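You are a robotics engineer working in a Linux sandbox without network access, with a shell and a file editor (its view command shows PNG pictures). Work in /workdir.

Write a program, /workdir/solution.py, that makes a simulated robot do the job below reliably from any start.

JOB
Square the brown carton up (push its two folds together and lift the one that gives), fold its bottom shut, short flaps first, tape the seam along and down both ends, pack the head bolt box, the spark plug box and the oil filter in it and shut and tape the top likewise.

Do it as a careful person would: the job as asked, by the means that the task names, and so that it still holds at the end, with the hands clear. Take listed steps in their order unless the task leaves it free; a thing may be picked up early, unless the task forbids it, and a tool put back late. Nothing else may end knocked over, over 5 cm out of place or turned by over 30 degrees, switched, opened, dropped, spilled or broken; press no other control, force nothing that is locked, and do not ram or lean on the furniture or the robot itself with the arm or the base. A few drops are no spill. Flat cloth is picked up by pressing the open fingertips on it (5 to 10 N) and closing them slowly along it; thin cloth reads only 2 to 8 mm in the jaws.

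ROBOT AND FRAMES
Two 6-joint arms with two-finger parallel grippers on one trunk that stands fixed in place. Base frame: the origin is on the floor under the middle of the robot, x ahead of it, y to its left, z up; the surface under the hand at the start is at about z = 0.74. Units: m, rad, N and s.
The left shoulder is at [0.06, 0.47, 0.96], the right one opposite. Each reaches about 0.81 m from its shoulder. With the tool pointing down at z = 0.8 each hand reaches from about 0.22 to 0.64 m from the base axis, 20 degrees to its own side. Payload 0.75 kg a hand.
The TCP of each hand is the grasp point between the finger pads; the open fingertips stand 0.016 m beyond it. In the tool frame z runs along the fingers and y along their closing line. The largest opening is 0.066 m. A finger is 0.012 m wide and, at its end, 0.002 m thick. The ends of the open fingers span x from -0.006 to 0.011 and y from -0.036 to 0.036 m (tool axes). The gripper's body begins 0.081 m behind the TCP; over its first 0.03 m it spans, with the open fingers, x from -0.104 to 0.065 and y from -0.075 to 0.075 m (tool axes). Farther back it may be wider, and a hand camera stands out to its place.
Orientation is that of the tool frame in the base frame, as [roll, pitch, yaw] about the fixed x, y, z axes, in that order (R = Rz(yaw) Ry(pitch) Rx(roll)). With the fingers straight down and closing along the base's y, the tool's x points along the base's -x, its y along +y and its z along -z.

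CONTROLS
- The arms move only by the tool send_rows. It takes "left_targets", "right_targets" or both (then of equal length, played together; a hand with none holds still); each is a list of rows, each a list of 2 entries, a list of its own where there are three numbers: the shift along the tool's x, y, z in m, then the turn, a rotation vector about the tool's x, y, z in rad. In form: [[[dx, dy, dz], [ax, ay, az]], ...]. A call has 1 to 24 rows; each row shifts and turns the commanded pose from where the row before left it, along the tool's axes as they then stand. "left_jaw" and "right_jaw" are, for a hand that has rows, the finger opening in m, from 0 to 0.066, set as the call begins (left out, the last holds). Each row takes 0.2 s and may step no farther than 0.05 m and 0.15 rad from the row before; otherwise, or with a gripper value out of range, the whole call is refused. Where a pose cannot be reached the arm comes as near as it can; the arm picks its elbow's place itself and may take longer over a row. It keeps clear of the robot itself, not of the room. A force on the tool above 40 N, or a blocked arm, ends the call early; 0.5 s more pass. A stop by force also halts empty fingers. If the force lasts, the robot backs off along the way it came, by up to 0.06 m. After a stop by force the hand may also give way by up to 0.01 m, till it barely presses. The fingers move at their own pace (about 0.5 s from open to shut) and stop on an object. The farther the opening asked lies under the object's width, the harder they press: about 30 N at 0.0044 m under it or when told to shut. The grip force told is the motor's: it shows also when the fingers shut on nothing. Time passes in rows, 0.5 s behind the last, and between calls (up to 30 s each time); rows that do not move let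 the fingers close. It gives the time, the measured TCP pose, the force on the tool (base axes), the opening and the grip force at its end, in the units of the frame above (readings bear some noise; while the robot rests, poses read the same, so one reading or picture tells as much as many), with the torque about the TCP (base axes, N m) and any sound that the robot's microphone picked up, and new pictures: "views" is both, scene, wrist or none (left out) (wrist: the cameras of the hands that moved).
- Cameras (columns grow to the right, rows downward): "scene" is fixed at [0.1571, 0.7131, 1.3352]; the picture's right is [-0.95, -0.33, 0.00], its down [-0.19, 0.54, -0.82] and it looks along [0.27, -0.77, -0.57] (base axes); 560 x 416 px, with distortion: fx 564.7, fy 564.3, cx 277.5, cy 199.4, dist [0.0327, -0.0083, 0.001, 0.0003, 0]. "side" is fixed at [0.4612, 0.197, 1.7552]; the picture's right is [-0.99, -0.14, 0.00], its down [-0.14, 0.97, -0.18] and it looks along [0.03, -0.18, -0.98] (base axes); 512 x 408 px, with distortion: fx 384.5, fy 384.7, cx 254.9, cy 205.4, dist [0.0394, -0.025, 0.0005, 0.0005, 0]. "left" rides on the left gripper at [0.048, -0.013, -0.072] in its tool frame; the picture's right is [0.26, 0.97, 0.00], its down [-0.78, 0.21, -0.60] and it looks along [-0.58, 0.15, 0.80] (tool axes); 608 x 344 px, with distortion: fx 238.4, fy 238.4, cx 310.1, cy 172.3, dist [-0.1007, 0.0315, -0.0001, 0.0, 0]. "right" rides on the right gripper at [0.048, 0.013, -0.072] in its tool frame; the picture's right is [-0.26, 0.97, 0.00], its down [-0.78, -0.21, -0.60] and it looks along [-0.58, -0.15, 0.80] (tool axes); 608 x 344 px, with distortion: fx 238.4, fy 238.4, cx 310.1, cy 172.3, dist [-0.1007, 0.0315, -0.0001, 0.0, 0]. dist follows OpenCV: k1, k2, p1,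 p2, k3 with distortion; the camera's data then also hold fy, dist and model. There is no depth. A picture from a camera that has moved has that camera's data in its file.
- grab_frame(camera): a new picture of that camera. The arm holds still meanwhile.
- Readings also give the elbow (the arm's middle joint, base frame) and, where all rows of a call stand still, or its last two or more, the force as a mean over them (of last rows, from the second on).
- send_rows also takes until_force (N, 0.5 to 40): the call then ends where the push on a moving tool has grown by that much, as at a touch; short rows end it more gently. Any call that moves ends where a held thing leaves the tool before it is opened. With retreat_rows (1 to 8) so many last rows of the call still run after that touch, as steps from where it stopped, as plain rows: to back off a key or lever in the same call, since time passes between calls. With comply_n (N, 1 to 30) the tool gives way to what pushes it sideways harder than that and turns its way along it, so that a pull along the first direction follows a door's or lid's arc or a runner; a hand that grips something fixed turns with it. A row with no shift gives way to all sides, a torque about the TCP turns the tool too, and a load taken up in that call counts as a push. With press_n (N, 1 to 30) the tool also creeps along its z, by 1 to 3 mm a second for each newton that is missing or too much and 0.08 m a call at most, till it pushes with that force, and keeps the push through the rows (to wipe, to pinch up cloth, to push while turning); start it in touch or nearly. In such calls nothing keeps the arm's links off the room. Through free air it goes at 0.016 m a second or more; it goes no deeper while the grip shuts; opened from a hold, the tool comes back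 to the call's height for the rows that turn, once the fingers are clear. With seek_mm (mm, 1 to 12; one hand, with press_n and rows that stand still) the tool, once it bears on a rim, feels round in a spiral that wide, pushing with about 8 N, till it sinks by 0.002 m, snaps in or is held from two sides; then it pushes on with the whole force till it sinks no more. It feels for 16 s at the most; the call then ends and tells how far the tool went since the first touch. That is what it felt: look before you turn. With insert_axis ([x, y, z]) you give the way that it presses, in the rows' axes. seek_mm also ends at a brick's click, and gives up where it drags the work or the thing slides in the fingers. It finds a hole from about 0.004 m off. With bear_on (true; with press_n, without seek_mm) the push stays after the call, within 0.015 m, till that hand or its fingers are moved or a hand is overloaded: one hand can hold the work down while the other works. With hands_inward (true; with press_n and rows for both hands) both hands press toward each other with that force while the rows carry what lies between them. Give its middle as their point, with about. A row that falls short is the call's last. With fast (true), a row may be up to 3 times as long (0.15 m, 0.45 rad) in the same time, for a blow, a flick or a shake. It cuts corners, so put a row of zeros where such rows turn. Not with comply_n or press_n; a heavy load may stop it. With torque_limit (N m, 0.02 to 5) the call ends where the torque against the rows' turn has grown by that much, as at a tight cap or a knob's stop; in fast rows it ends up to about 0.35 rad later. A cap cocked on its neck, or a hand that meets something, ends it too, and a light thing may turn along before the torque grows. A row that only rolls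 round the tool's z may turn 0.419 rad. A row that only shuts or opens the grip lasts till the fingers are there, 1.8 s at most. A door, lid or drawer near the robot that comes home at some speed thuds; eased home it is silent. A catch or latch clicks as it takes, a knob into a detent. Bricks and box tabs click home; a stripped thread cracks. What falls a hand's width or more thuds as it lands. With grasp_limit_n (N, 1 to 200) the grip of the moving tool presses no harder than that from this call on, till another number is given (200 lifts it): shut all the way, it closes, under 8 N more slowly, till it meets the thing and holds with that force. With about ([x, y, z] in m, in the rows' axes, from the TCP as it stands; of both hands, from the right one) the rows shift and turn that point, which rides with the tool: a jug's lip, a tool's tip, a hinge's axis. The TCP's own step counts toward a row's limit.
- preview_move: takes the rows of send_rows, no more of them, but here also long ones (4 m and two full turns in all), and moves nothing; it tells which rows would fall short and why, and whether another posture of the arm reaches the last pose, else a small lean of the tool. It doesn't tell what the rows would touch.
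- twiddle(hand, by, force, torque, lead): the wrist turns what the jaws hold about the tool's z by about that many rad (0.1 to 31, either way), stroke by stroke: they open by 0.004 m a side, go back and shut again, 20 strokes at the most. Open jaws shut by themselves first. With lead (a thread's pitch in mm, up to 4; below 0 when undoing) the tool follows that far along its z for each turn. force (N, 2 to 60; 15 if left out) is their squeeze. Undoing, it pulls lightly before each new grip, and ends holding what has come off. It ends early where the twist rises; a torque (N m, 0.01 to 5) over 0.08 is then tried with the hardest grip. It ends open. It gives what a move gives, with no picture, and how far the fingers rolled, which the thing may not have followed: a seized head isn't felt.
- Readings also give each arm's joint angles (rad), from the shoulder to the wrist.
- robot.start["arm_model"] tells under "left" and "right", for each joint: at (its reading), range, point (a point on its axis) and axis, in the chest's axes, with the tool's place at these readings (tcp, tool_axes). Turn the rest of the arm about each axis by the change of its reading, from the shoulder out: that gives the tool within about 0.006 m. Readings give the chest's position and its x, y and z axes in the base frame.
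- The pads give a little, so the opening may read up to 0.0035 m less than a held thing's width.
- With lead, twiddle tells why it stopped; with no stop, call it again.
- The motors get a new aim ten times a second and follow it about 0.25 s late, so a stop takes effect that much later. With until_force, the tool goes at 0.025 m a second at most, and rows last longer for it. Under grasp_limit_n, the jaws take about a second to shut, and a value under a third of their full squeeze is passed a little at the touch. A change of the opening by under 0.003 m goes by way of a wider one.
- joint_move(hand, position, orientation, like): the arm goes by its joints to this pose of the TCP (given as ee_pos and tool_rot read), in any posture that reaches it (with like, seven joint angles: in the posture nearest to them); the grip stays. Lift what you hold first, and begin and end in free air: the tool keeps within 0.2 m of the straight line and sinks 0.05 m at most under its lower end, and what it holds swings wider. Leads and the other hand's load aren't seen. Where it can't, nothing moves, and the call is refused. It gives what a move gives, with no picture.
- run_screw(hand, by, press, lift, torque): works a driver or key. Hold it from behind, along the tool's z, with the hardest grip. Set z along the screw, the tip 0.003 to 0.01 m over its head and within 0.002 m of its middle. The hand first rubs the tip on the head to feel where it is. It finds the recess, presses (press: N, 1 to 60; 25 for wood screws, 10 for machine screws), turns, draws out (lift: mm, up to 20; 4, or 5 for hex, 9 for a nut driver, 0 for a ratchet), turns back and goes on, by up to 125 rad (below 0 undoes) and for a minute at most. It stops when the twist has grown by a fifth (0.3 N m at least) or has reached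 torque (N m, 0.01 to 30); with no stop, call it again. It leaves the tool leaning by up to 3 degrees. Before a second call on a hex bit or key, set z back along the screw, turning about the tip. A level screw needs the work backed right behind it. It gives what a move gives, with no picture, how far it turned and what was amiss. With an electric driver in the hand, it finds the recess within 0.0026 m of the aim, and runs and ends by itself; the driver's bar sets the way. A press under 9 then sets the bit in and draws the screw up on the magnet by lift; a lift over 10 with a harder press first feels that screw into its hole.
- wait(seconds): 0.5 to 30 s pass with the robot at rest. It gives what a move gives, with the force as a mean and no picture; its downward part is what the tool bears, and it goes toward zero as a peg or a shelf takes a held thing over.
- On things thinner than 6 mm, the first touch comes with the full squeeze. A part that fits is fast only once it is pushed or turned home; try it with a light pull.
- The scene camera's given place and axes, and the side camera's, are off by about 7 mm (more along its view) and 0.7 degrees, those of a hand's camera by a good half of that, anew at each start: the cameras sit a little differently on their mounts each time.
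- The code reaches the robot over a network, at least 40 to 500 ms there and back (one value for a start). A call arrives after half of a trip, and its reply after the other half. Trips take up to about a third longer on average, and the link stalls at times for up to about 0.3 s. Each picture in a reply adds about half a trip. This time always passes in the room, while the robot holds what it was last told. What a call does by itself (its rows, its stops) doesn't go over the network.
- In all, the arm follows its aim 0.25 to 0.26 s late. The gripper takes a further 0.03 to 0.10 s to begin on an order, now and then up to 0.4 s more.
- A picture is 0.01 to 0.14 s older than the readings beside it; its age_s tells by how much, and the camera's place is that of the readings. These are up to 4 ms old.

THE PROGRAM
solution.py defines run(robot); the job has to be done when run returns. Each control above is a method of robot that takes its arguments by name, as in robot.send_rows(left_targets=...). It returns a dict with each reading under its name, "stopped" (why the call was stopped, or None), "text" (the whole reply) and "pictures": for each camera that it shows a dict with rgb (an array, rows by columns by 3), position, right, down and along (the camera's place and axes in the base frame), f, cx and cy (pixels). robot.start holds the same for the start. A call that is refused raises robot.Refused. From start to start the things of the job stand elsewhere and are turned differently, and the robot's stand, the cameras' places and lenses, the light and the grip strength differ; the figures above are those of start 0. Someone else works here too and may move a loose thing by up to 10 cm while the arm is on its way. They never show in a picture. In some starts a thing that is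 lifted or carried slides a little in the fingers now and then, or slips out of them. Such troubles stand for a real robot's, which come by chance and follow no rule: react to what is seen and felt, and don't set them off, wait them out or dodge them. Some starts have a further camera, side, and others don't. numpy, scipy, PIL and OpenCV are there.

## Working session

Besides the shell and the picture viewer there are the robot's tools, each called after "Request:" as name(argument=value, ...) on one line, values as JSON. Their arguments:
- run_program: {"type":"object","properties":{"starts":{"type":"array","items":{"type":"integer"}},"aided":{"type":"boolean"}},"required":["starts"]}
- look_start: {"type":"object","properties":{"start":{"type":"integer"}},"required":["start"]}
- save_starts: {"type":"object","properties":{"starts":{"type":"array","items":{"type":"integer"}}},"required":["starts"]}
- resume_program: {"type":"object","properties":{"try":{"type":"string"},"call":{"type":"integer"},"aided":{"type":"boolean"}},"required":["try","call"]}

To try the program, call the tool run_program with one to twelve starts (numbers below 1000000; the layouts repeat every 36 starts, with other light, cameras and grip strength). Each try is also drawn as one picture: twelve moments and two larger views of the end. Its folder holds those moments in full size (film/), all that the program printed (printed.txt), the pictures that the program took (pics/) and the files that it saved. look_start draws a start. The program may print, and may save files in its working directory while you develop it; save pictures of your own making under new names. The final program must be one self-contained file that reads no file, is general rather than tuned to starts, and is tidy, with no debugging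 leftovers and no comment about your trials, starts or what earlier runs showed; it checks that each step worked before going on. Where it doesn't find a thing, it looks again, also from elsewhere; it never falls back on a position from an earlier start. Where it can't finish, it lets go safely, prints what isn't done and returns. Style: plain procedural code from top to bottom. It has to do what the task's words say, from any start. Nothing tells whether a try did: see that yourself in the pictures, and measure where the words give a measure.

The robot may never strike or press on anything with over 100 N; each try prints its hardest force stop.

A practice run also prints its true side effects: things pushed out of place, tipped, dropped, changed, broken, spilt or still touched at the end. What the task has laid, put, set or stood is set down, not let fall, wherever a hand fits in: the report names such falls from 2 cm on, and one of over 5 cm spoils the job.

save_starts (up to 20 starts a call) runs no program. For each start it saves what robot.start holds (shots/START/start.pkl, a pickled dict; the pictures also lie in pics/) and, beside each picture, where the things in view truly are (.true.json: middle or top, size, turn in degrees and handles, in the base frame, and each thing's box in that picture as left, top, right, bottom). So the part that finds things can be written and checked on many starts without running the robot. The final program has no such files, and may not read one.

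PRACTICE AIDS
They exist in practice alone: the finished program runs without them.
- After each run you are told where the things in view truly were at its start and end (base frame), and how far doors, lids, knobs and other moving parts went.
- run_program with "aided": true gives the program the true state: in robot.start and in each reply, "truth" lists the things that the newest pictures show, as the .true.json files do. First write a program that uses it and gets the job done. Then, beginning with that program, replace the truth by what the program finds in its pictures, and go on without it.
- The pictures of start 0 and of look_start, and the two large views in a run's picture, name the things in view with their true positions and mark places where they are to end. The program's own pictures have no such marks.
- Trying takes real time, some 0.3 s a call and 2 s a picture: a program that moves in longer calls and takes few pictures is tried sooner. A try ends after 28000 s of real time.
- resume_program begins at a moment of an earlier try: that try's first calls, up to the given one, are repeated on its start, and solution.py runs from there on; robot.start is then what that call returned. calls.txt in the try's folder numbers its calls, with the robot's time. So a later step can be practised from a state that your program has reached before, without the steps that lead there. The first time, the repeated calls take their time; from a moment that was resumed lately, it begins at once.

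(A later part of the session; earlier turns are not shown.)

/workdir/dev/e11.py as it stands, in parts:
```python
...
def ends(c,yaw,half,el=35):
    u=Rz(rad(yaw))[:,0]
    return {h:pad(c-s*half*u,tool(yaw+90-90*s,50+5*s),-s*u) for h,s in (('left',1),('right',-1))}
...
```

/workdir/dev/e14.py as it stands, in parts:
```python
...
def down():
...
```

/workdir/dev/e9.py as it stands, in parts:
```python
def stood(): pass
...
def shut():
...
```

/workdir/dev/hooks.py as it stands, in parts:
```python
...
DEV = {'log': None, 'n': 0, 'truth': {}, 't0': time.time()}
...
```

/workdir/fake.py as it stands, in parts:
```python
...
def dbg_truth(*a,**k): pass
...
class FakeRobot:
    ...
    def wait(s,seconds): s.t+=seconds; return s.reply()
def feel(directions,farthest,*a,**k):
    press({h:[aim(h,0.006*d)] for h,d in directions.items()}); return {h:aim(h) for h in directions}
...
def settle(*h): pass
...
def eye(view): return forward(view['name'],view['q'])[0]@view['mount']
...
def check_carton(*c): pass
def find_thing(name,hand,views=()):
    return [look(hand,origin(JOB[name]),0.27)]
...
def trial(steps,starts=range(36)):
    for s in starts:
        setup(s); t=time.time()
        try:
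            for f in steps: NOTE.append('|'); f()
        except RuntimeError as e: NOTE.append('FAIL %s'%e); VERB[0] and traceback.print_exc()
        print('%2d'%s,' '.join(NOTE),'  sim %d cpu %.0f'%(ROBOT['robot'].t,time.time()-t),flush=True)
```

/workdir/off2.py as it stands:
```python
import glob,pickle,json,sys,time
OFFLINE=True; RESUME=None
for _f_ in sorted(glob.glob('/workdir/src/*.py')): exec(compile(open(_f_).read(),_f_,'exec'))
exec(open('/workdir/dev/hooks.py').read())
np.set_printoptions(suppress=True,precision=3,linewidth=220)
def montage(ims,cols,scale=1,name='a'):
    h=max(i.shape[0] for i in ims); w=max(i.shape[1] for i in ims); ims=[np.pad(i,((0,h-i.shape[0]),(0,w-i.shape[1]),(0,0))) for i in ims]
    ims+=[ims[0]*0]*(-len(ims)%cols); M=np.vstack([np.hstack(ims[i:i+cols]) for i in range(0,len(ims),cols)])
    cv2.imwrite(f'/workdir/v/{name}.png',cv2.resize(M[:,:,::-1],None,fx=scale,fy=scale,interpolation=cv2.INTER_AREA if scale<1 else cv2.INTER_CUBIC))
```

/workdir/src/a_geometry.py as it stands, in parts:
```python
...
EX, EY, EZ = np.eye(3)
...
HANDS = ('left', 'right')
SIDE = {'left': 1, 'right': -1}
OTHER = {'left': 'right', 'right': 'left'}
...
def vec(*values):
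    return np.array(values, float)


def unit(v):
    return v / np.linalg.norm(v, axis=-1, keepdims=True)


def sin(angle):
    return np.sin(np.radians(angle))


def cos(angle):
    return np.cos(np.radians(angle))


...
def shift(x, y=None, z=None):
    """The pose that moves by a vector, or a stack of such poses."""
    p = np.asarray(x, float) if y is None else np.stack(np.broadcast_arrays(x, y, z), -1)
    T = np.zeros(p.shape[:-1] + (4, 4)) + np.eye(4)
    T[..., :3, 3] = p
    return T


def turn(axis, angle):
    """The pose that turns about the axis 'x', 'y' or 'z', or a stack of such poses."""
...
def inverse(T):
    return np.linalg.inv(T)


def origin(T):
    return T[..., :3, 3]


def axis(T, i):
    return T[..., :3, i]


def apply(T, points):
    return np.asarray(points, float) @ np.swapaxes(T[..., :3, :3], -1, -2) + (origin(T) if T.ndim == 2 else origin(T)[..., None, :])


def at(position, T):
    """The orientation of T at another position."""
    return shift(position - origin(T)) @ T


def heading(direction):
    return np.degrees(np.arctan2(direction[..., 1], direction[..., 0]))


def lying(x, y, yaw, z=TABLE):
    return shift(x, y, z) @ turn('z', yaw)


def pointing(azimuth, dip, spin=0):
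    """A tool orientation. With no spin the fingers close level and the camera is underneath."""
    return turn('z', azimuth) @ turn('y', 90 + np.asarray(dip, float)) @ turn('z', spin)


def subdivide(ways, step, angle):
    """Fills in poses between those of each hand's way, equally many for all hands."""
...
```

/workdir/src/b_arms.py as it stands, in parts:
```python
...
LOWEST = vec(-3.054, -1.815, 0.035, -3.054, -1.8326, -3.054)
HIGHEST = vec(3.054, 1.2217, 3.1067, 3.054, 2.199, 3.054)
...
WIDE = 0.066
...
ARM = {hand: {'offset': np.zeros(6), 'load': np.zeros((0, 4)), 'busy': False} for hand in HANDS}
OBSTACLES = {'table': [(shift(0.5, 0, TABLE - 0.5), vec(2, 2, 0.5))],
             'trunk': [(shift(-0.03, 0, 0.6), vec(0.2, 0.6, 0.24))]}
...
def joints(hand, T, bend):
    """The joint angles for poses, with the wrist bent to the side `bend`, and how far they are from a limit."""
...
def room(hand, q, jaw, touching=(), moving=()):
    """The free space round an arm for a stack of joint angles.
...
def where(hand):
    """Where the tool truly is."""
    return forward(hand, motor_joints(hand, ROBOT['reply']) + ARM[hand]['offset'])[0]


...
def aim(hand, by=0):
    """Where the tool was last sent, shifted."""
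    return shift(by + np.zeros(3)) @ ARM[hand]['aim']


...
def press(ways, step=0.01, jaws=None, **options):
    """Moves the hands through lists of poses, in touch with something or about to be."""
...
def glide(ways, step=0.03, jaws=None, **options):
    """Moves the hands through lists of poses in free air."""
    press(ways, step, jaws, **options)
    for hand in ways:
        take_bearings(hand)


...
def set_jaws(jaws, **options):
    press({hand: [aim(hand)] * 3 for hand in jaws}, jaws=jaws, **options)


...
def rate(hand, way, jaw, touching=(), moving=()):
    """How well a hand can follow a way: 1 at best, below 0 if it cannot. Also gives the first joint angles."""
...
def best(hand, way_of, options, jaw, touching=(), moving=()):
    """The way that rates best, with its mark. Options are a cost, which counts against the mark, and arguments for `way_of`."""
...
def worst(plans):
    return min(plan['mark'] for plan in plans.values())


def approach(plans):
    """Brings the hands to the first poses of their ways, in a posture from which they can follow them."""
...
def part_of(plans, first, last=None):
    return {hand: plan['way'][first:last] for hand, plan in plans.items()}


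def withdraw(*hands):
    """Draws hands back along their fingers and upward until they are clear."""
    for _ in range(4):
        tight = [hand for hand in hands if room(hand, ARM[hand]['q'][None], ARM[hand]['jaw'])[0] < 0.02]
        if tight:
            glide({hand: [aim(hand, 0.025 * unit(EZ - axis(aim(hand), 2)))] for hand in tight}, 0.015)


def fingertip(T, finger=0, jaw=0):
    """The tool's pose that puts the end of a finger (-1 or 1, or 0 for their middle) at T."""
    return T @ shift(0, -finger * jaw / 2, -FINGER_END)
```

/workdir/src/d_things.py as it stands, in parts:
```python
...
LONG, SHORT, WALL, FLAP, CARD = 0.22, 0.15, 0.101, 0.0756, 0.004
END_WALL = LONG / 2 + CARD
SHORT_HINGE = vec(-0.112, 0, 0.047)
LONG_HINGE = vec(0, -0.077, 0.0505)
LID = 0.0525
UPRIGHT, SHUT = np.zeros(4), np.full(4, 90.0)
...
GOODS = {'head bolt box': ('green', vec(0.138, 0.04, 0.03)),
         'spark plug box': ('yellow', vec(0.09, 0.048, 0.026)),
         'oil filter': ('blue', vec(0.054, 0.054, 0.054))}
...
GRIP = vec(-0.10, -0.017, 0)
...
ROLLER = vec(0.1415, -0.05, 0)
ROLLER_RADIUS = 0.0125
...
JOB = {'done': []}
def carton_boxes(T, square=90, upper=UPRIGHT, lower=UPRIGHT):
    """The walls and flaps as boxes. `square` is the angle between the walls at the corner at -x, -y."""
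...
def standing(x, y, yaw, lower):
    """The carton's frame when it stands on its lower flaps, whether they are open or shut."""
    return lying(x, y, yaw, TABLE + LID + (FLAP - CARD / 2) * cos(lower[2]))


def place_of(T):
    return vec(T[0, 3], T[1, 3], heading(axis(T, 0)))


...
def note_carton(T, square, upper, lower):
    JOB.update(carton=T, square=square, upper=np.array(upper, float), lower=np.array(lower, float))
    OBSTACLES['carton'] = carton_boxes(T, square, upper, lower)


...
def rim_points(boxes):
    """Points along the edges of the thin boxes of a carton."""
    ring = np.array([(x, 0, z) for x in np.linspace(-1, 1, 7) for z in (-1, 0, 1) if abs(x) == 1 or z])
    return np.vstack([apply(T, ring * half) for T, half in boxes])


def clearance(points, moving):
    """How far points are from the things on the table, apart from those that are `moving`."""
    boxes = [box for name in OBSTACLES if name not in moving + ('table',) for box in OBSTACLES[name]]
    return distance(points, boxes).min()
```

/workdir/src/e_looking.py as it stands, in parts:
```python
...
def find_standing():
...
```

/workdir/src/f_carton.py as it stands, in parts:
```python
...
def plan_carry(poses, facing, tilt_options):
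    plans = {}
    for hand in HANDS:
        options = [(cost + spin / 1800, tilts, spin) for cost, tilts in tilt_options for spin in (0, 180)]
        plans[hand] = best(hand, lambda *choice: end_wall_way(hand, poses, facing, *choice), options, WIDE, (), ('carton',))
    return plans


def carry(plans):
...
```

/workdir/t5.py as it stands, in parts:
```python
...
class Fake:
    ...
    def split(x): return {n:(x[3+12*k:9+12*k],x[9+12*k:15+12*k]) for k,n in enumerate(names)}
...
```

```bash
cd /workdir; cat >> src/f_carton.py <<'EOF'

def plan_move(end, lift):
    """Plans for taking the upright carton to another pose, and their mark."""
    start = JOB['carton']
    places = np.linspace(place_of(start), place_of(end), 7)
    poses = np.concatenate([[start], lying(*places.T, start[2, 3] + lift), [shift(0, 0, -0.001) @ end]])
    swept = apply(poses, rim_points(carton_boxes(np.eye(4), JOB['square'], JOB['upper'], JOB['lower'])))
    plans = plan_carry(poses @ shift(0, 0, 0.008), 0, [(abs(dip - 40) / 200, dip) for dip in (20, 30, 40, 50, 56)])
    return plans, min(worst(plans), clearance(swept[2:], ('carton',)) / 0.015)


def choose_place(places, costs, mark_of):
    """The cheapest of some places with a good mark, or else the one with the best."""
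    top, chosen = -np.inf, None
    for tried, place in enumerate(places[np.argsort(costs)]):
        if top > 0.8 - tried / 100:
            break
        mark = mark_of(place, top)
        if mark > top:
            top, chosen = mark, place
    dbg('place', chosen, top, tried)
    return chosen


def least(marks, floor):
    """The least of some marks, which are worked out only until one is no better than the floor."""
    lowest = np.inf
    for mark in marks:
        lowest = min(lowest, mark())
        if lowest <= floor:
            break
    return lowest


def move_carton(place, lift):
    end = standing(*place, JOB['lower'])
    carry(plan_move(end, lift)[0])
    note_carton(end, JOB['square'], JOB['upper'], JOB['lower'])
    withdraw(*HANDS)
    find_standing()

EOF
cat > src/g_flaps.py <<'EOF'

# ---------------------------------------------------------------- the flaps

PINCH_JAW = 0.06


def short_flap_way(hand, T, dip, spin):
    """The inner finger folds a short flap in, while the outer one comes down outside its wall."""
    angles = np.arange(0, 91, 10)
    radii = 0.06 - 0.028 * angles / 90
    inward = np.r_[-0.04, -0.025, radii * sin(angles) - 0.004 * cos(angles), 0.032]
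    upward = np.r_[0.11, 0.06, radii * cos(angles) + 0.004 * sin(angles), -0.007]
    hinge = T @ turn('z', 90 - 90 * SIDE[hand]) @ shift(SHORT_HINGE)
    return fingertip(hinge @ shift(inward, 0, upward) @ pointing(0, dip, spin), np.sign(spin), PINCH_JAW)


def plan_short_flaps(T):
    return {hand: best(hand, lambda spin: short_flap_way(hand, T, 65, spin), [(0, 90), (0, -90)], PINCH_JAW, (), ('carton',)) for hand in HANDS}


def fold_short_flaps():
    """Folds both short flaps in at once, and pinches their creases so that they stay down."""
    for jaw in (0.018, 0.012, 0.008, None):
        if JOB['upper'][:2].min() > 80:
            return
        if jaw is None:
            raise RuntimeError('the short flaps do not stay down')
        plans = plan_short_flaps(JOB['carton'])
        approach(plans)
        glide(part_of(plans, 1, 2), 0.02)
        check_carton(*HANDS)
        press(part_of(plans, 2), 0.012)
        settle(*HANDS)
        for gap in (0.035, jaw):
            set_jaws(dict.fromkeys(HANDS, gap))
        dbg_truth('pinched')
        wait(20)
        set_jaws(dict.fromkeys(HANDS, 0.05))
        glide({hand: [aim(hand, -0.11 * axis(aim(hand), 2))] for hand in HANDS}, 0.015)
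        note_carton(JOB['carton'], JOB['square'], [92, 92, *JOB['upper'][2:]], JOB['lower'])
        withdraw(*HANDS)
        find_standing()


def long_flap_way(hand, T, first, slant, dip, spin):
    """The shut fingers push a long flap shut from the angle `first`. One that hangs outward is taken by its edge."""
    angles = np.r_[first, first, np.linspace(first, 90, 12)]
    bent = np.maximum(angles, 0)
    R = pointing(slant, dip, spin)
    normals = np.column_stack([0 * bent, cos(bent), sin(bent)])
    off = CARD / 2 + np.abs(normals @ R[:3, :2]) @ vec(0.006, 0.002) + np.r_[0.03, 0.024, np.zeros(12)]
    short_of_edge = 0.0136 + 0.0004 * np.maximum(angles - 60, 0)
    edges = FLAP * np.column_stack([0 * bent, -sin(angles), cos(angles)])
    tips = edges - short_of_edge[:, None] * np.column_stack([0 * bent, -sin(bent), cos(bent)]) + off[:, None] * normals
    tips[0, 2] += 0.07
    return fingertip(T @ turn('z', 90 - 90 * SIDE[hand]) @ shift(LONG_HINGE * vec(1, -1, 1) + tips) @ R)


def plan_long_flaps(T, upper):
    options = [(abs(slant + 20) / 150 + (dip - 42) / 100, slant, dip, spin) for slant in (-20, -12, -32) for dip in (42, 52) for spin in (90, -90)]
    return {hand: best(hand, lambda *choice: long_flap_way(hand, T, min(upper[2:].min(), 30), *choice), options, 0, (), ('carton',)) for hand in HANDS}


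def fold_long_flaps():
    """Shuts both long flaps at once and holds them for a while. They spring half open again."""
    plans = plan_long_flaps(JOB['carton'], JOB['upper'])
    approach(plans)
    glide(part_of(plans, 1, 2), 0.02)
    check_carton(*HANDS)
    for first in range(2, 14, 3):
        press(part_of(plans, first, first + 3), 0.012)
        dbg_truth('shutting')
    feel(dict.fromkeys(HANDS, -EZ), 0.02, 0.003, 0.002)
    dbg_truth('shut')
    wait(15)
    glide({hand: [way[-1], way[-3], way[-6], way[-6], shift(0.05 * EZ) @ way[-7]] for hand, way in part_of(plans, 0).items()}, 0.015)
    note_carton(JOB['carton'], 90, [*JOB['upper'][:2], 53, 53], JOB['lower'])
    withdraw(*HANDS)
    find_standing()

EOF
cat > src/h_tape.py <<'EOF'

# ---------------------------------------------------------------- taping
#
# The gun is taken from above by its handle. As it is lifted it swings in the fingers, until it hangs at an angle to them.

GUN_SPHERES = np.array([[-0.13, -0.017, 0, 0.02], [-0.05, -0.017, 0, 0.02], [0.036, 0.01, 0, 0.052], [0.1, -0.01, 0, 0.033], [0.1415, -0.05, 0, 0.02]])
HANGING = vec(37, 0, 0, 0, 0, 0)


def gun_in_hand(figures):
    """The gun's frame in the tool frame, by its swing, its other two turns and its shift."""
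    return (shift(figures[3:] + 0.012 * EZ) @ turn('y', figures[0] - 90) @ turn('x', 180 + figures[1]) @ turn('z', figures[2])
            @ shift(0.002 * EZ - GRIP))


def note_held_gun(figures):
    JOB['held'] = np.array(figures, float)
    ARM['right']['load'] = np.column_stack([apply(gun_in_hand(figures), GUN_SPHERES[:, :3]), GUN_SPHERES[:, 3]])


def gun_lifting_way(T, skew):
    """Down to the handle, and up along an arc that leaves the gun's head where it lies."""
    arc = np.r_[0, 0, np.arange(0, 91, 10)]
    above = np.r_[0.1, 0.045, 0.3 * sin(arc[2:])]
    return T @ shift(GRIP) @ shift(0.12 * (1 - cos(arc)), 0, 0.01 + above) @ turn('y', 10 * sin(arc)) @ pointing(skew, 90, 180)


def roller_way(T, stations, held):
    """The tool's poses for the roller's stations.

    A station is how far the roller is past the carton's middle, its height over the lid, how far the gun leans forward,
    and the forces along the seam and downward (N), for which the soft arm is sent farther.
    """
    along, height, lean, push, bear = np.array(stations, float).T

    def tool(lean):
        return T @ shift(-along, 0, LID + height) @ turn('y', 90 - lean) @ turn('x', 90) @ shift(-ROLLER) @ inverse(gun_in_hand(held))

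    moment = -push * (0.2355 * cos(lean) + 0.033 * sin(lean)) - bear * (0.2355 * sin(lean) - 0.033 * cos(lean))
    return at(origin(tool(lean)) - np.outer(0.004 * push, axis(T, 0)) - np.outer(0.0022 * bear, EZ), tool(lean + 11.5 * moment))


ROLLING = END_WALL + ROLLER_RADIUS
HOVER = (-0.17, 0.03, -10, 0, 0)
SEAM = [HOVER, (-ROLLING, -0.065, -21, 3.5, 0), (-ROLLING, 0, -21, 3.5, 0), (-0.06, ROLLER_RADIUS, 10, 1, 3.5), (0, ROLLER_RADIUS, 30, 1, 3.5),
        (0.1, ROLLER_RADIUS, 50, 1, 3.5), (0.14, -0.005, 68, 0, 0), (0.12, -0.05, 68, 0, 0), (0.16, -0.05, 68, 0, 0), (0.13, 0.08, 25, 0, 0)]


def hold_down_way(T, along, across, slant, heights):
    return fingertip(T @ shift(along, across, LID + 0.005 + np.array(heights)) @ pointing(slant, 35))


def straddle_way(T):
    """The open fingertips press both long flaps shut."""
    return hold_down_way(T, -0.03, 0, -35, (0.09, 0.055, 0.002, -0.04))


def aside_way(T):
    """The fingertips hold the carton by the edge of its far flap, out of the gun's way."""
    return hold_down_way(T, 0, 0.066, -43, (0.02, -0.05))


def taping_mark(T):
    note_held_gun(HANGING)
    mark = rate('right', roller_way(T, SEAM, HANGING), 0.02, ('table',), ('carton',))[0]
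    ARM['right']['load'] = np.zeros((0, 4))
    return min(mark, rate('left', np.concatenate([straddle_way(T)[:3], aside_way(T)[:1]]), WIDE, (), ('carton',))[0])


def go_to_taping_place(lift):
    """Brings the carton to where it can be closed and the gun can reach round both its ends."""
    places = np.array(list(product(np.arange(0.35, 0.5, 0.02), np.arange(-0.25, -0.05, 0.02), (-34, -42, -50))))
    places = places[places[:, 0] > JOB['near edge'] + 0.08]

    def mark_of(place, floor):
        T = standing(*place, JOB['lower'])
        return least([lambda: taping_mark(T), lambda: worst(plan_short_flaps(T)), lambda: worst(plan_long_flaps(T, JOB['upper'])),
                      lambda: plan_move(T, lift)[1]], floor)

    move_carton(choose_place(places, np.linalg.norm((places - vec(0.41, -0.155, -42)) * vec(1, 1, 0.004), axis=1), mark_of), lift)


def turning_way(lifted, hover, way_round):
    """From where the gun was lifted to the carton's end, turning about the upright so that it swings no further."""
    azimuths = heading(axis(lifted, 1)), heading(axis(hover, 1))
    total = (azimuths[1] - azimuths[0]) % 360 - 360 * way_round
    level = subdivide({'right': [lifted, at(origin(hover), turn('z', -total) @ hover)]}, 0.02, 0.05)['right']
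    return at(origin(level), turn('z', np.linspace(0, total, len(level))) @ level)


def take_gun():
    find_thing('tape gun', 'right')
    hover = roller_way(JOB['carton'], [HOVER], HANGING)[0]

    def way_of(skew, way_round):
        lifting = gun_lifting_way(JOB['tape gun'], skew)
        return np.concatenate([lifting, turning_way(lifting[-1], hover, way_round)[1:]])

    options = [(abs(skew) / 40, skew, way_round) for skew in range(-12, 13, 3) for way_round in (0, 1)]
    plans = {'right': best('right', way_of, options, 0.05, ('table',), ('tape gun',))}
    approach(plans)
    glide(part_of(plans, 1, 2), 0.02)
    dbg_gun('above')
    glide(part_of(plans, 2, 3), 0.01)
    settle('right')
    set_jaws({'right': 0})
    wait(1)
    dbg_gun('gripped')
    if abs(opening('right') - 0.0216) > 0.004:
        raise RuntimeError('the handle of the gun is not in the fingers')
    JOB['gun way'] = plans['right']['way']
    ARM['right']['busy'] = True
    glide(part_of(plans, 3, 12), 0.025)
    dbg_gun('lifted')
    del OBSTACLES['tape gun']
    note_held_gun(HANGING)
    glide(part_of(plans, 12), 0.025)
    settle('right')
    dbg_gun('hover')
EOF
cat >> dev/hooks.py <<'EOF'
def dbg_gun(tag):
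    dbg_truth(tag); g = DEV['fresh'].get('red tape gun')
    if not g: return
    W = where('right'); c, h = vec(*g['centre']), vec(*g['handles'][0]); I = inverse(W)
    s = '   gun in tool c %s h %s' % (np.round(apply(I, c) * 1000), np.round(apply(I, h) * 1000))
    if 'held' in JOB:
        G = W @ gun_in_hand(JOB['held']); C = inverse(JOB['carton'])
        u = axis(JOB['carton'], 0); d = unit(c - h); y = unit(u - d * (u @ d)); a = np.arctan2(0.017, 0.094); gx = d * np.cos(a) - y * np.sin(a); gy = d * np.sin(a) + y * np.cos(a); ro = c + 0.1415 * gx - 0.05 * gy
        f = lambda p: np.round((apply(C, p) * vec(-1, 1, 1) - LID * EZ) * 1000)
        s += ' roller true %s model %s lean %.0f model %.0f' % (f(ro), f(apply(G, ROLLER)), np.degrees(np.arctan2(gx @ u, -gx[2])), np.degrees(np.arctan2(axis(G, 0) @ u, -axis(G, 0)[2])))
    dbg(s, g['yaw'], g['tilt'])
EOF
cat >> fake.py <<'EOF'
def dbg_gun(*a): pass
_dbg0=dbg
def dbg(*a):
    if a and a[0]=='place': NOTE.append('@%.2f,%.2f,%d m%.1f n%d'%(*a[1],a[2],a[3]))
    _dbg0(*a)
_open=opening
def opening(hand): return _open(hand) if _open(hand)>0 else 0.0216
def skip_to_standing():
    x,y,yaw=STOOD[NOW[0]]; note_carton(standing(x,y,yaw,UPRIGHT),85,UPRIGHT,UPRIGHT)
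NOW=[0]; _setup=setup
def setup(s): NOW[0]=s; _setup(s)
STOOD={int(l.split()[0]):eval(l.split('|')[-1].split()[0]) for l in open('/workdir/stood.txt')}
EOF
cat v/f0.txt v/f1.txt > stood.txt
cat > f3.py <<'EOF'
exec(open('/workdir/fake.py').read())
trial([skip_to_standing,lambda:go_to_taping_place(0.012),fold_short_flaps,fold_long_flaps,take_gun],range(int(sys.argv[1]),36,2))
EOF
cat > ff.sh <<'EOF'
#!/bin/bash
cd /workdir; export OMP_NUM_THREADS=1; (timeout 560 python3 $1 0 > v/f0.txt 2>&1 & timeout 560 python3 $1 1 > v/f1.txt 2>&1; wait); sort -n v/f0.txt v/f1.txt
EOF
chmod +x ff.sh; ./ff.sh f3.py
```

```text
 0 | | @0.39,-0.19,-42 m0.5 n26 1.0/1.0 | 1.0/0.5 | 0.8/1.0 | -1.0 FAIL it is out of reach or hemmed in   sim 125 cpu 1
 1 | | @0.39,-0.19,-42 m0.5 n26 1.0/1.0 | 1.0/0.5 | 0.8/1.0 | -0.8 FAIL it is out of reach or hemmed in   sim 130 cpu 1
 2 | | @0.39,-0.19,-42 m0.5 n26 1.0/1.0 | 1.0/0.5 | 0.8/1.0 | 0.5   sim 151 cpu 1
 3 | | @0.39,-0.19,-42 m0.5 n26 1.0/1.0 | 1.0/0.5 | 0.8/1.0 | -0.8 FAIL it is out of reach or hemmed in   sim 131 cpu 1
 4 | | @0.41,-0.19,-42 m-0.8 n149 1.0/1.0 | 0.9/-0.8 FAIL it is out of reach or hemmed in   sim 31 cpu 1
 5 | | @0.47,-0.17,-50 m-1.5 n59 1.0/-0.8 FAIL it is out of reach or hemmed in   sim 0 cpu 0
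 6 | | @0.39,-0.19,-42 m0.5 n26 1.0/1.0 | 1.0/0.5 | 0.8/1.0 | 0.1   sim 153 cpu 1
 7 | | @0.41,-0.19,-42 m-0.8 n149 1.0/1.0 | 0.9/-0.8 FAIL it is out of reach or hemmed in   sim 31 cpu 1
 8 | | @0.39,-0.19,-42 m0.5 n26 1.0/1.0 | 1.0/0.5 | 0.8/1.0 | 0.3   sim 158 cpu 1
 9 | | @0.43,-0.19,-42 m-1.2 n119 1.0/0.3 | 0.6/-1.2 FAIL it is out of reach or hemmed in   sim 32 cpu 1
10 | | @0.39,-0.19,-42 m0.5 n26 1.0/1.0 | 1.0/0.5 | 0.8/1.0 | 0.7   sim 158 cpu 1
11 | | @0.39,-0.19,-42 m0.5 n26 1.0/1.0 | 1.0/0.5 | 0.8/1.0 | -0.9 FAIL it is out of reach or hemmed in   sim 130 cpu 1
12 | | @0.39,-0.19,-42 m0.5 n26 1.0/1.0 | 1.0/0.5 | 0.8/1.0 | 0.7   sim 158 cpu 1
13 | | @0.39,-0.19,-42 m0.5 n26 1.0/1.0 | 1.0/0.5 | 0.8/1.0 | 0.6   sim 156 cpu 1
14 | | @0.43,-0.19,-42 m-1.2 n119 1.0/0.3 | 0.6/-1.2 FAIL it is out of reach or hemmed in   sim 32 cpu 1
15 | | @0.39,-0.19,-42 m0.5 n26 1.0/1.0 | 1.0/0.5 | 0.8/1.0 | 0.4   sim 157 cpu 1
16 | | @0.41,-0.19,-42 m-0.8 n149 1.0/1.0 | 0.9/-0.8 FAIL it is out of reach or hemmed in   sim 31 cpu 1
17 | | @0.39,-0.19,-42 m0.5 n26 1.0/1.0 | 1.0/0.5 | 0.8/1.0 | 0.7   sim 158 cpu 1
18 | | @0.39,-0.19,-42 m0.5 n26 1.0/1.0 | 1.0/0.5 | 0.8/1.0 | -0.9 FAIL it is out of reach or hemmed in   sim 131 cpu 1
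19 | | @0.39,-0.19,-42 m0.5 n26 1.0/1.0 | 1.0/0.5 | 0.8/1.0 | 0.6   sim 156 cpu 1
20 | | @0.39,-0.19,-42 m0.5 n26 1.0/1.0 | 1.0/0.5 | 0.8/1.0 | 0.6   sim 155 cpu 1
21 | | @0.39,-0.19,-42 m0.5 n26 1.0/1.0 | 1.0/0.5 | 0.8/1.0 | 0.7   sim 159 cpu 1
22 | | @0.39,-0.19,-42 m0.5 n26 1.0/1.0 | 1.0/0.5 | 0.8/1.0 | -1.3 FAIL it is out of reach or hemmed in   sim 131 cpu 1
23 | | @0.39,-0.19,-42 m0.5 n26 1.0/1.0 | 1.0/0.5 | 0.8/1.0 | 0.7   sim 158 cpu 1
24 | | @0.39,-0.19,-42 m0.5 n26 1.0/1.0 | 1.0/0.5 | 0.8/1.0 | 0.0   sim 156 cpu 1
25 | | @0.39,-0.19,-42 m0.5 n26 1.0/1.0 | 1.0/0.5 | 0.8/1.0 | 0.7   sim 155 cpu 1
26 | | @0.39,-0.19,-42 m0.5 n26 1.0/1.0 | 1.0/0.5 | 0.8/1.0 | 0.7   sim 156 cpu 1
27 | | @0.39,-0.19,-42 m0.5 n26 1.0/1.0 | 1.0/0.5 | 0.8/1.0 | 0.6   sim 156 cpu 1
28 | | @0.39,-0.19,-42 m0.5 n26 1.0/1.0 | 1.0/0.5 | 0.8/1.0 | -1.3 FAIL it is out of reach or hemmed in   sim 131 cpu 1
29 | | @0.37,-0.17,-42 m0.7 n29 1.0/1.0 | 1.0/0.9 | 1.0/1.0 | 0.2   sim 152 cpu 1
30 | | @0.39,-0.19,-42 m0.5 n26 1.0/1.0 | 1.0/0.5 | 0.8/1.0 | -1.1 FAIL it is out of reach or hemmed in   sim 130 cpu 1
31 | | @0.39,-0.19,-42 m0.5 n26 1.0/1.0 | 1.0/0.5 | 0.8/1.0 | -1.5 FAIL it is out of reach or hemmed in   sim 131 cpu 1
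32 | | @0.39,-0.19,-42 m0.5 n26 1.0/1.0 | 1.0/0.5 | 0.8/1.0 | -0.8 FAIL it is out of reach or hemmed in   sim 130 cpu 1
33 | | @0.43,-0.19,-42 m-1.2 n119 1.0/0.3 | 0.6/-1.2 FAIL it is out of reach or hemmed in   sim 32 cpu 1
34 | | @0.37,-0.17,-42 m0.7 n29 1.0/1.0 | 1.0/0.9 | 1.0/1.0 | 0.8   sim 152 cpu 1
35 | | @0.39,-0.19,-42 m0.5 n26 1.0/1.0 | 1.0/0.5 | 0.8/1.0 | 0.4   sim 161 cpu 1
```

```bash
cd /workdir; cat >> fake.py <<'EOF'
def why(hand,way,jaw,touching=(),moving=()):
    way=subdivide({hand:list(way)+[way[-1]]},0.04,0.2)[hand]; out=[]
    for b in (1,-1):
        q,m=joints(hand,way,b); k=m.argmin(); j=np.abs(np.diff(q,axis=0)).max()
        rs={n:room(hand,q,jaw,touching,tuple(o for o in list(OBSTACLES)+[OTHER[hand]] if o!=n)).min() for n in OBSTACLES if n not in moving}; n=min(rs,key=rs.get)
        out.append('b%d m%.2f@%d/%d q%s jump%.1f %s%.0f'%(b,m[k],k,len(q),np.degrees(q[k]).round().astype(int),j,n,rs[n]*1000))
    print(hand,' | '.join(out))
EOF
cat > t9.py <<'EOF'
exec(open('/workdir/fake.py').read())
setup(4)
for pl in ((0.41,-0.155,-42),(0.45,-0.17,-42),(0.45,-0.17,-55)):
    T=standing(*pl,UPRIGHT); print(pl, taping_mark(T))
    for h in HANDS:
        for dip in (65,78): why(h,short_flap_way(h,T,dip,90),0.06,(),('carton',))
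    note_held_gun(HANGING); why('right',roller_way(T,SEAM,HANGING),0.02,('table',),('carton',)); ARM['right']['load']=np.zeros((0,4))
for s in (0,1,3,22,31):
    setup(s); print(s,place_of(JOB['tape gun'])); T=standing(0.41,-0.155,-42,UPRIGHT); note_carton(T,90,SHUT,UPRIGHT); hover=roller_way(T,[HOVER],HANGING)[0]
    for skew in (-9,9):
        l=gun_lifting_way(JOB['tape gun'],skew); why('right',l,0.05,('table',),('tape gun',))
        for r in (0,1): why('right',turning_way(l[-1],hover,r),0.05,('table',),('tape gun',))
EOF
python3 t9.py | cut -c1-170
```

```text
(0.41, -0.155, -42) -0.7472058415052062
left b1 m0.52@13/15 q[ 68  40  62 -13  56 -59] jump0.1 trunk127 | b-1 m0.12@8/15 q[ 68  38  57 168 -62 119] jump0.1 trunk127
left b1 m0.02@8/15 q[ 66  54  24  -5  91 -67] jump0.2 trunk141 | b-1 m-0.00@10/15 q[ 66  54  26 175 -88 113] jump0.2 trunk141
right b1 m-0.28@0/15 q[ 14  55  11  25 125 -22] jump0.3 table139 | b-1 m-0.36@0/15 q[  14   55   11 -155 -125  158] jump0.3 table139
right b1 m-0.14@0/15 q[ 18  51  15  12 120 -25] jump0.4 table152 | b-1 m-0.27@0/15 q[  18   51   15 -168 -120  155] jump0.4 table152
right b1 m-0.22@0/35 q[  5  39  11  32 104 -25] jump0.4 trunk88 | b-1 m-0.22@0/35 q[   5   39   11 -148 -104  155] jump6.1 trunk88
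(0.45, -0.17, -42) -1.441406995736882
left b1 m0.31@8/15 q[ 64  48  41 -10  69 -66] jump0.1 table139 | b-1 m0.09@8/15 q[ 64  48  41 170 -69 114] jump0.1 table139
left b1 m-0.37@8/15 q[ 63  61  11  -4  96 -70] jump0.4 table148 | b-1 m-0.37@8/15 q[ 63  61  11 176 -96 110] jump0.4 table148
right b1 m-0.51@0/15 q[ 11  57  11  25 125 -25] jump0.2 leaflet117 | b-1 m-0.51@0/15 q[  11   57   11 -155 -125  155] jump0.2 leaflet117
right b1 m-0.41@0/15 q[ 15  54  11  12 121 -28] jump0.3 leaflet139 | b-1 m-0.41@0/15 q[  15   54   11 -168 -121  152] jump0.3 leaflet139
right b1 m-0.43@0/35 q[  3  42  11  33 103 -28] jump0.4 leaflet96 | b-1 m-0.43@0/35 q[   3   42   11 -147 -103  152] jump6.2 leaflet96
(0.45, -0.17, -55) -2.0917675696969806
left b1 m0.43@9/15 q[ 60  45  48  -2  63 -84] jump0.1 table139 | b-1 m-0.05@8/15 q[ 60  44  48 178 -64  96] jump0.1 table139
left b1 m-0.32@8/15 q[ 60  61  11  -1  96 -86] jump0.3 table150 | b-1 m-0.32@8/15 q[ 60  61  11 179 -96  94] jump0.3 table150
right b1 m-0.01@0/15 q[  8  49  22  25 118 -17] jump0.3 leaflet130 | b-1 m-0.22@0/15 q[   8   49   22 -155 -118  163] jump0.3 leaflet130
right b1 m0.17@0/15 q[ 12  42  32  12 110 -19] jump0.2 leaflet152 | b-1 m-0.09@0/15 q[  12   42   32 -168 -110  161] jump0.2 leaflet152
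right b1 m-0.63@25/35 q[ 91  71  11 -74 109  11] jump0.5 trunk99 | b-1 m-0.63@25/35 q[  91   71   11  106 -109 -169] jump6.2 trunk99
0 [ 0.448 -0.385 -1.875]
right b1 m0.26@17/19 q[   9   18   62    2  109 -160] jump0.2 carton72 | b-1 m-0.09@0/19 q[ 14   0 128 180 -53  25] jump6.3 carton72
right b1 m-0.22@30/32 q[  5  39  11  32 104 -25] jump6.2 carton172 | b-1 m-0.33@8/32 q[  17   32   35  164 -124  -42] jump6.3 carton172
right b1 m-0.34@12/22 q[  3  43  11  34 128 -71] jump0.2 carton172 | b-1 m-0.55@7/22 q[   6   44   11 -159 -136   74] jump0.2 carton172
right b1 m-0.05@17/19 q[   9   18   62    2  109 -178] jump0.2 trunk80 | b-1 m-0.09@0/19 q[ 14   0 128 180 -53   7] jump6.3 trunk80
right b1 m-0.22@22/24 q[  5  39  11  32 104 -25] jump6.1 carton172 | b-1 m-0.28@5/24 q[  16   29   40  167 -121  -46] jump6.2 carton172
right b1 m-0.38@14/24 q[  3  43  11  35 128 -72] jump0.2 carton172 | b-1 m-0.57@7/24 q[   7   44   11 -163 -138   56] jump0.2 carton172
1 [ 0.429 -0.43  -5.625]
right b1 m0.21@17/19 q[   2   13   71    1  107 -163] jump0.2 trunk66 | b-1 m-0.09@0/19 q[  7  -5 133 180 -52  22] jump6.3 trunk66
right b1 m-0.22@24/26 q[  5  39  11  32 104 -25] jump6.1 carton197 | b-1 m-0.24@6/26 q[  13   24   48  166 -119  -38] jump6.3 carton197
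right b1 m-0.29@8/14 q[  1  42  11  36 125 -62] jump0.3 carton198 | b-1 m-0.50@6/14 q[   1   43   11 -150 -133   96] jump0.3 carton198
right b1 m-0.09@15/19 q[   3    4   86    1  100 -180] jump6.3 trunk64 | b-1 m-0.09@0/19 q[  7  -5 133 180 -52   4] jump6.3 trunk64
right b1 m-0.22@24/26 q[  5  39  11  32 104 -25] jump0.4 carton198 | b-1 m-0.22@24/26 q[   5   39   11 -148 -104  155] jump6.2 carton198
right b1 m-0.33@16/26 q[  1  43  11  36 127 -68] jump6.2 carton198 | b-1 m-0.57@10/26 q[   2   43   11 -156 -137   73] jump0.2 carton198
3 [ 0.512 -0.472 -2.   ]
right b1 m0.06@0/19 q[  -3    9  116    0   56 -172] jump0.3 table109 | b-1 m-0.29@17/19 q[  -2   37   31  180 -122    9] jump0.3 table109
right b1 m-0.29@6/24 q[  9  45  11 -20 131 124] jump6.1 leaflet203 | b-1 m-0.50@3/24 q[   3   46   11  171 -134  -24] jump6.2 leaflet203
right b1 m-0.50@11/24 q[ -1  45  11  28 133 -90] jump0.2 leaflet215 | b-1 m-0.55@6/24 q[  -1   46   11 -167 -137   53] jump6.3 leaflet215
right b1 m0.07@17/19 q[ -2  37  31   0 122 171] jump0.3 table109 | b-1 m-0.29@17/19 q[  -2   37   31  180 -122   -9] jump6.3 table109
right b1 m-0.26@5/24 q[  7  46  11 -17 132 120] jump0.4 leaflet203 | b-1 m-0.49@2/24 q[   1   47   11  173 -133  -29] jump6.2 leaflet203
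right b1 m-0.53@12/24 q[  0  45  11  30 133 -91] jump6.1 leaflet216 | b-1 m-0.56@7/24 q[   0   46   11 -166 -137   47] jump6.3 leaflet216
22 [  0.502  -0.424 -11.25 ]
right b1 m0.16@17/19 q[   2   31   41    3  117 -157] jump0.2 carton61 | b-1 m-0.21@17/19 q[   2   31   41 -177 -117   23] jump6.3 carton61
right b1 m-0.30@9/32 q[ 13  45  11 -20 133 128] jump6.1 carton207 | b-1 m-0.53@5/32 q[   8   46   11  171 -136  -18] jump6.3 carton207
right b1 m-0.43@11/22 q[  1  44  11  31 129 -76] jump0.2 carton213 | b-1 m-0.53@5/22 q[   2   46   11 -165 -135   61] jump0.2 carton213
right b1 m0.01@17/19 q[   2   31   41    3  117 -175] jump0.2 carton63 | b-1 m-0.21@17/19 q[   2   31   41 -177 -117    5] jump6.3 carton63
right b1 m-0.28@6/24 q[ 13  45  11 -19 133 121] jump6.1 carton210 | b-1 m-0.52@3/24 q[   7   46   11  173 -135  -26] jump6.2 carton210
right b1 m-0.47@12/24 q[  2  45  11  31 131 -85] jump0.3 carton210 | b-1 m-0.54@6/24 q[   3   46   11 -165 -136   51] jump0.3 carton210
31 [  0.535  -0.484 -20.   ]
right b1 m-0.23@17/19 q[  -5   48   11    3  131 -154] jump0.4 table109 | b-1 m-0.45@17/19 q[  -5   48   11 -177 -131   26] jump6.3 table109
right b1 m-0.41@9/35 q[  7  47  11 -18 133 136] jump6.1 leaflet226 | b-1 m-0.52@6/35 q[   2   47   11  171 -135  -21] jump6.3 leaflet226
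right b1 m-0.48@5/13 q[ -2  46  11  27 131 -89] jump0.2 carton230 | b-1 m-0.51@3/13 q[  -3   47   11 -164 -134   65] jump0.2 carton230
right b1 m-0.23@17/19 q[  -5   48   11    3  131 -172] jump0.4 carton102 | b-1 m-0.45@17/19 q[  -5   48   11 -177 -131    8] jump6.3 carton102
right b1 m-0.39@5/24 q[  5  47  11 -15 133 133] jump6.1 leaflet226 | b-1 m-0.50@4/24 q[   3   47   11  169 -134  -36] jump6.2 leaflet226
right b1 m-0.52@11/24 q[ -2  45  11  28 132 -91] jump0.1 carton228 | b-1 m-0.52@6/24 q[  -3   47   11 -165 -135   51] jump0.1 carton228
```

```bash
cd /workdir; python3 - <<'EOF'
import re
p='src/h_tape.py'; s=open(p).read()
s=s.replace("HOVER = (-0.17, 0.03, -10, 0, 0)","HOVER = (-0.165, -0.04, -21, 0, 0)")
a=s.index('def gun_lifting_way'); b=s.index('def roller_way')
s=s[:a]+'''def gun_lifting_way(T, skew, drag):
    """Down to the handle, and up along an arc round the gun's head, which is first dragged some way toward the robot."""
    arc = np.r_[0, 0, np.arange(0, 64, 7), 63]
    ahead = 0.25 * (1 - cos(arc)) - drag * np.minimum(arc / 30, 1)
    above = np.r_[0.1, 0.045, 0.25 * sin(arc[2:-1]), 0.28]
    return T @ shift(GRIP) @ shift(ahead, 0, 0.01 + above) @ turn('y', arc / 6.3) @ pointing(skew, 90, 180)


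'''+s[b:]
s=s.replace("def way_of(skew, way_round):","def way_of(skew, drag, way_round):").replace("JOB['tape gun'], skew)","JOB['tape gun'], skew, drag)")
s=s.replace("options = [(abs(skew) / 40, skew, way_round) for skew in range(-12, 13, 3) for way_round in (0, 1)]","options = [(abs(skew) / 40 + drag / 2, skew, drag, way_round) for skew in range(-12, 13, 3) for drag in (0.02, 0.07, 0.12, 0.17) for way_round in (0, 1)]")
s=s.replace("part_of(plans, 3, 12)","part_of(plans, 3, 13)").replace("part_of(plans, 12)","part_of(plans, 13)")
open(p,'w').write(s)
p='src/g_flaps.py'; s=open(p).read()
s=s.replace("np.r_[-0.04, -0.025,","np.r_[-0.05, -0.025,").replace("np.r_[0.11, 0.06,","np.r_[0.065, 0.06,")
open(p,'w').write(s)
EOF
cat > t9.py <<'EOF'
exec(open('/workdir/fake.py').read())
setup(4)
for n in ('board','tape gun',*GOODS): del OBSTACLES[n]
ys=np.arange(-0.27,-0.02,0.03)
def table(name,f,yaws,lower):
    print(name,'ys',ys.round(2))
    for x in np.arange(0.35,0.48,0.02):
        print('%.2f'%x,' | '.join(''.join('%3s'%('.' if m<0 else '%d'%min(9,m*10)) for m in [f(standing(x,y,yaw,lower)) for y in ys]) for yaw in yaws))
for lower in (UPRIGHT,SHUT):
    table('tape -26 -34 -42 -50',taping_mark,(-26,-34,-42,-50),lower)
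    table('close -42 -56 -70 -86',lambda T:min(worst(plan_short_flaps(T)),worst(plan_long_flaps(T,UPRIGHT-lower*0.6))),(-42,-56,-70,-86),lower)
EOF
python3 t9.py | cut -c1-170
```

```text
tape -26 -34 -42 -50 ys [-0.27 -0.24 -0.21 -0.18 -0.15 -0.12 -0.09 -0.06 -0.03]
0.35   .  .  .  .  .  .  .  .  . |   .  7  6  3  1  0  .  .  . |   .  7  8  6  .  .  .  .  . |   .  .  .  .  .  .  .  .  .
0.37   .  .  .  .  .  .  .  .  . |   .  0  2  3  2  1  .  .  . |   .  1  9  7  .  .  .  .  . |   .  .  .  .  .  .  .  .  .
0.39   .  .  .  .  .  .  .  .  . |   .  .  .  .  .  .  .  .  . |   .  .  8  9  .  .  .  .  . |   .  .  .  .  .  .  .  .  .
0.41   .  .  .  .  .  .  .  .  . |   .  .  .  .  .  .  .  .  . |   .  .  1  4  1  .  .  .  . |   .  .  .  .  .  .  .  .  .
0.43   .  .  .  .  .  .  .  .  . |   .  .  .  .  .  .  .  .  . |   .  .  .  .  .  .  .  .  . |   .  .  .  .  .  .  .  .  .
0.45   .  .  .  .  .  .  .  .  . |   .  .  .  .  .  .  .  .  . |   .  .  .  .  .  .  .  .  . |   .  .  .  .  .  .  .  .  .
0.47   .  .  .  .  .  .  .  .  . |   .  .  .  .  .  .  .  .  . |   .  .  .  .  .  .  .  .  . |   .  .  .  .  .  .  .  .  .
close -42 -56 -70 -86 ys [-0.27 -0.24 -0.21 -0.18 -0.15 -0.12 -0.09 -0.06 -0.03]
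0.35   .  .  9  9  9  9  9  9  6 |   .  .  .  7  9  9  9  9  9 |   .  .  .  .  .  8  9  9  9 |   .  .  .  .  .  .  .  .  8
0.37   .  .  4  9  9  9  9  3  . |   .  .  .  .  9  9  9  9  9 |   .  .  .  .  .  .  9  9  9 |   .  .  .  .  .  .  .  .  .
0.39   .  .  .  9  8  4  .  .  . |   .  .  .  .  6  9  9  9  9 |   .  .  .  .  .  .  3  9  9 |   .  .  .  .  .  .  .  .  .
0.41   .  .  .  0  .  .  .  .  . |   .  .  .  .  .  9  9  9  9 |   .  .  .  .  .  .  .  5  9 |   .  .  .  .  .  .  .  .  .
0.43   .  .  .  .  .  .  .  .  . |   .  .  .  .  .  2  9  8  2 |   .  .  .  .  .  .  .  .  6 |   .  .  .  .  .  .  .  .  .
0.45   .  .  .  .  .  .  .  .  . |   .  .  .  .  .  .  1  .  . |   .  .  .  .  .  .  .  .  . |   .  .  .  .  .  .  .  .  .
0.47   .  .  .  .  .  .  .  .  . |   .  .  .  .  .  .  .  .  . |   .  .  .  .  .  .  .  .  . |   .  .  .  .  .  .  .  .  .
tape -26 -34 -42 -50 ys [-0.27 -0.24 -0.21 -0.18 -0.15 -0.12 -0.09 -0.06 -0.03]
0.35   .  .  .  .  .  .  .  .  . |   .  .  .  .  .  .  .  .  . |   .  .  .  .  .  .  .  .  . |   .  .  .  .  .  .  .  .  .
0.37   .  .  .  .  .  .  .  .  . |   .  .  .  .  .  .  .  .  . |   .  1  1  1  .  .  .  .  . |   .  .  1  .  .  .  .  .  .
0.39   .  .  .  .  .  .  .  .  . |   .  1  1  1  .  0  1  .  . |   .  .  6  5  1  .  .  .  . |   .  .  .  .  .  .  .  .  .
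0.41   .  .  .  .  .  .  .  .  . |   .  .  .  .  .  .  .  .  . |   .  .  3  7  2  .  .  .  . |   .  .  .  .  .  .  .  .  .
0.43   .  .  .  .  .  .  .  .  . |   .  .  .  .  .  .  .  .  . |   .  .  .  5  3  .  .  .  . |   .  .  .  .  .  .  .  .  .
0.45   .  .  .  .  .  .  .  .  . |   .  .  .  .  .  .  .  .  . |   .  .  .  0  1  .  .  .  . |   .  .  .  .  .  .  .  .  .
0.47   .  .  .  .  .  .  .  .  . |   .  .  .  .  .  .  .  .  . |   .  .  .  .  .  .  .  .  . |   .  .  .  .  .  .  .  .  .
close -42 -56 -70 -86 ys [-0.27 -0.24 -0.21 -0.18 -0.15 -0.12 -0.09 -0.06 -0.03]
0.35   .  0  8  9  9  9  9  9  9 |   .  .  7  9  9  9  9  9  8 |   .  .  .  .  .  9  9  9  9 |   .  .  .  .  .  .  .  .  0
0.37   .  .  6  9  9  9  9  9  8 |   .  .  2  9  9  9  9  9  9 |   .  .  .  .  .  3  9  9  9 |   .  .  .  .  .  .  .  .  .
0.39   .  .  5  9  9  9  9  5  . |   .  .  .  7  9  9  9  9  9 |   .  .  .  .  .  .  4  9  9 |   .  .  .  .  .  .  .  .  .
0.41   .  .  2  8  9  5  .  .  . |   .  .  .  .  8  9  9  9  9 |   .  .  .  .  .  .  .  4  9 |   .  .  .  .  .  .  .  .  .
0.43   .  .  .  1  .  .  .  .  . |   .  .  .  .  0  9  9  9  9 |   .  .  .  .  .  .  .  .  3 |   .  .  .  .  .  .  .  .  .
0.45   .  .  .  .  .  .  .  .  . |   .  .  .  .  .  2  9  9  3 |   .  .  .  .  .  .  .  .  . |   .  .  .  .  .  .  .  .  .
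0.47   .  .  .  .  .  .  .  .  . |   .  .  .  .  .  .  2  .  . |   .  .  .  .  .  .  .  .  . |   .  .  .  .  .  .  .  .  .
```

```bash
cd /workdir; cat > t9.py <<'EOF'
exec(open('/workdir/fake.py').read())
setup(4)
for n in ('board','tape gun',*GOODS): del OBSTACLES[n]
for lower in (UPRIGHT,SHUT):
  for pl in ((0.39,-0.19,-42),(0.43,-0.19,-42),(0.39,-0.12,-42),(0.43,-0.19,-50),(0.37,-0.19,-34)):
    T=standing(*pl,lower); print(pl, round(taping_mark(T),1))
    note_held_gun(HANGING)
    for a,b in ((0,3),(5,10)):
        way=subdivide({'right':roller_way(T,SEAM[a:b],HANGING)},0.04,0.2)['right']; q,m=joints('right',way,1); k=m.argmin()
        print('    m%.2f@%d/%d'%(m[k],k,len(q)),np.degrees(q[k]).round().astype(int),origin(way[k]).round(2),'room %.0f'%(1000*room('right',q,0.02,('table',),('carton','left')).min()))
    ARM['right']['load']=np.zeros((0,4))
print(np.degrees(LOWEST).round(),np.degrees(HIGHEST).round())
EOF
python3 t9.py | cut -c1-170
```

```text
(0.39, -0.19, -42) 1.0
    m0.38@0/5 [ -5  32  45  41  92 -40] [ 0.6  -0.39  1.1 ] room 110
    m0.37@6/15 [105  49  52 -69 103  30] [0.1  0.06 0.99] room 80
(0.43, -0.19, -42) -0.9
    m-0.26@0/5 [ -5  51  11  42 103 -30] [ 0.64 -0.39  1.1 ] room 80
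    m0.41@6/15 [101  47  57 -70  99  31] [0.14 0.06 0.99] room 98
(0.39, -0.12, -42) -1.3
    m0.40@0/5 [  3  32  45  39  87 -34] [ 0.6  -0.32  1.1 ] room 110
    m-0.39@6/15 [104  70  11 -74 108  10] [0.1  0.13 0.99] room 78
(0.43, -0.19, -50) -1.1
    m0.43@0/5 [ -7  31  47  40  88 -37] [ 0.61 -0.41  1.1 ] room 99
    m-0.26@6/15 [ 96  70  11 -74 109  10] [0.18 0.1  0.99] room 106
(0.37, -0.19, -34) 0.3
    m0.10@0/5 [ -2  41  28  42 101 -39] [ 0.6  -0.35  1.1 ] room 108
    m0.46@3/15 [112  31  75 -68 100  35] [0.07 0.01 1.04] room 53
(0.39, -0.19, -42) 0.6
    m0.69@0/5 [ -5  30  62  41  80 -50] [ 0.6  -0.39  1.03] room 77
    m0.27@6/15 [105  55  56 -67 100  39] [0.1  0.06 0.92] room 15
(0.43, -0.19, -42) 0.4
    m0.34@0/5 [ -5  42  42  41  87 -44] [ 0.64 -0.39  1.03] room 41
    m0.31@6/15 [101  52  60 -68  96  40] [0.14 0.06 0.92] room 34
(0.39, -0.12, -42) -1.2
    m0.70@0/5 [  3  30  63  41  75 -44] [ 0.6  -0.32  1.03] room 77
    m-0.35@6/15 [104  77  11 -72 106  17] [0.1  0.13 0.92] room 19
(0.43, -0.19, -50) -0.9
    m0.71@0/5 [ -7  29  64  41  76 -47] [ 0.61 -0.41  1.03] room 66
    m-0.21@6/15 [ 96  77  11 -72 107  17] [0.18 0.1  0.92] room 34
(0.37, -0.19, -34) -0.1
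    m0.52@0/5 [ -2  36  52  42  87 -51] [ 0.6  -0.35  1.03] room 75
    m0.44@6/15 [113  45  76 -66  96  48] [0.05 0.02 0.92] room -2
[-175. -104.    2. -175. -105. -175.] [175.  70. 178. 175. 126. 175.]
```

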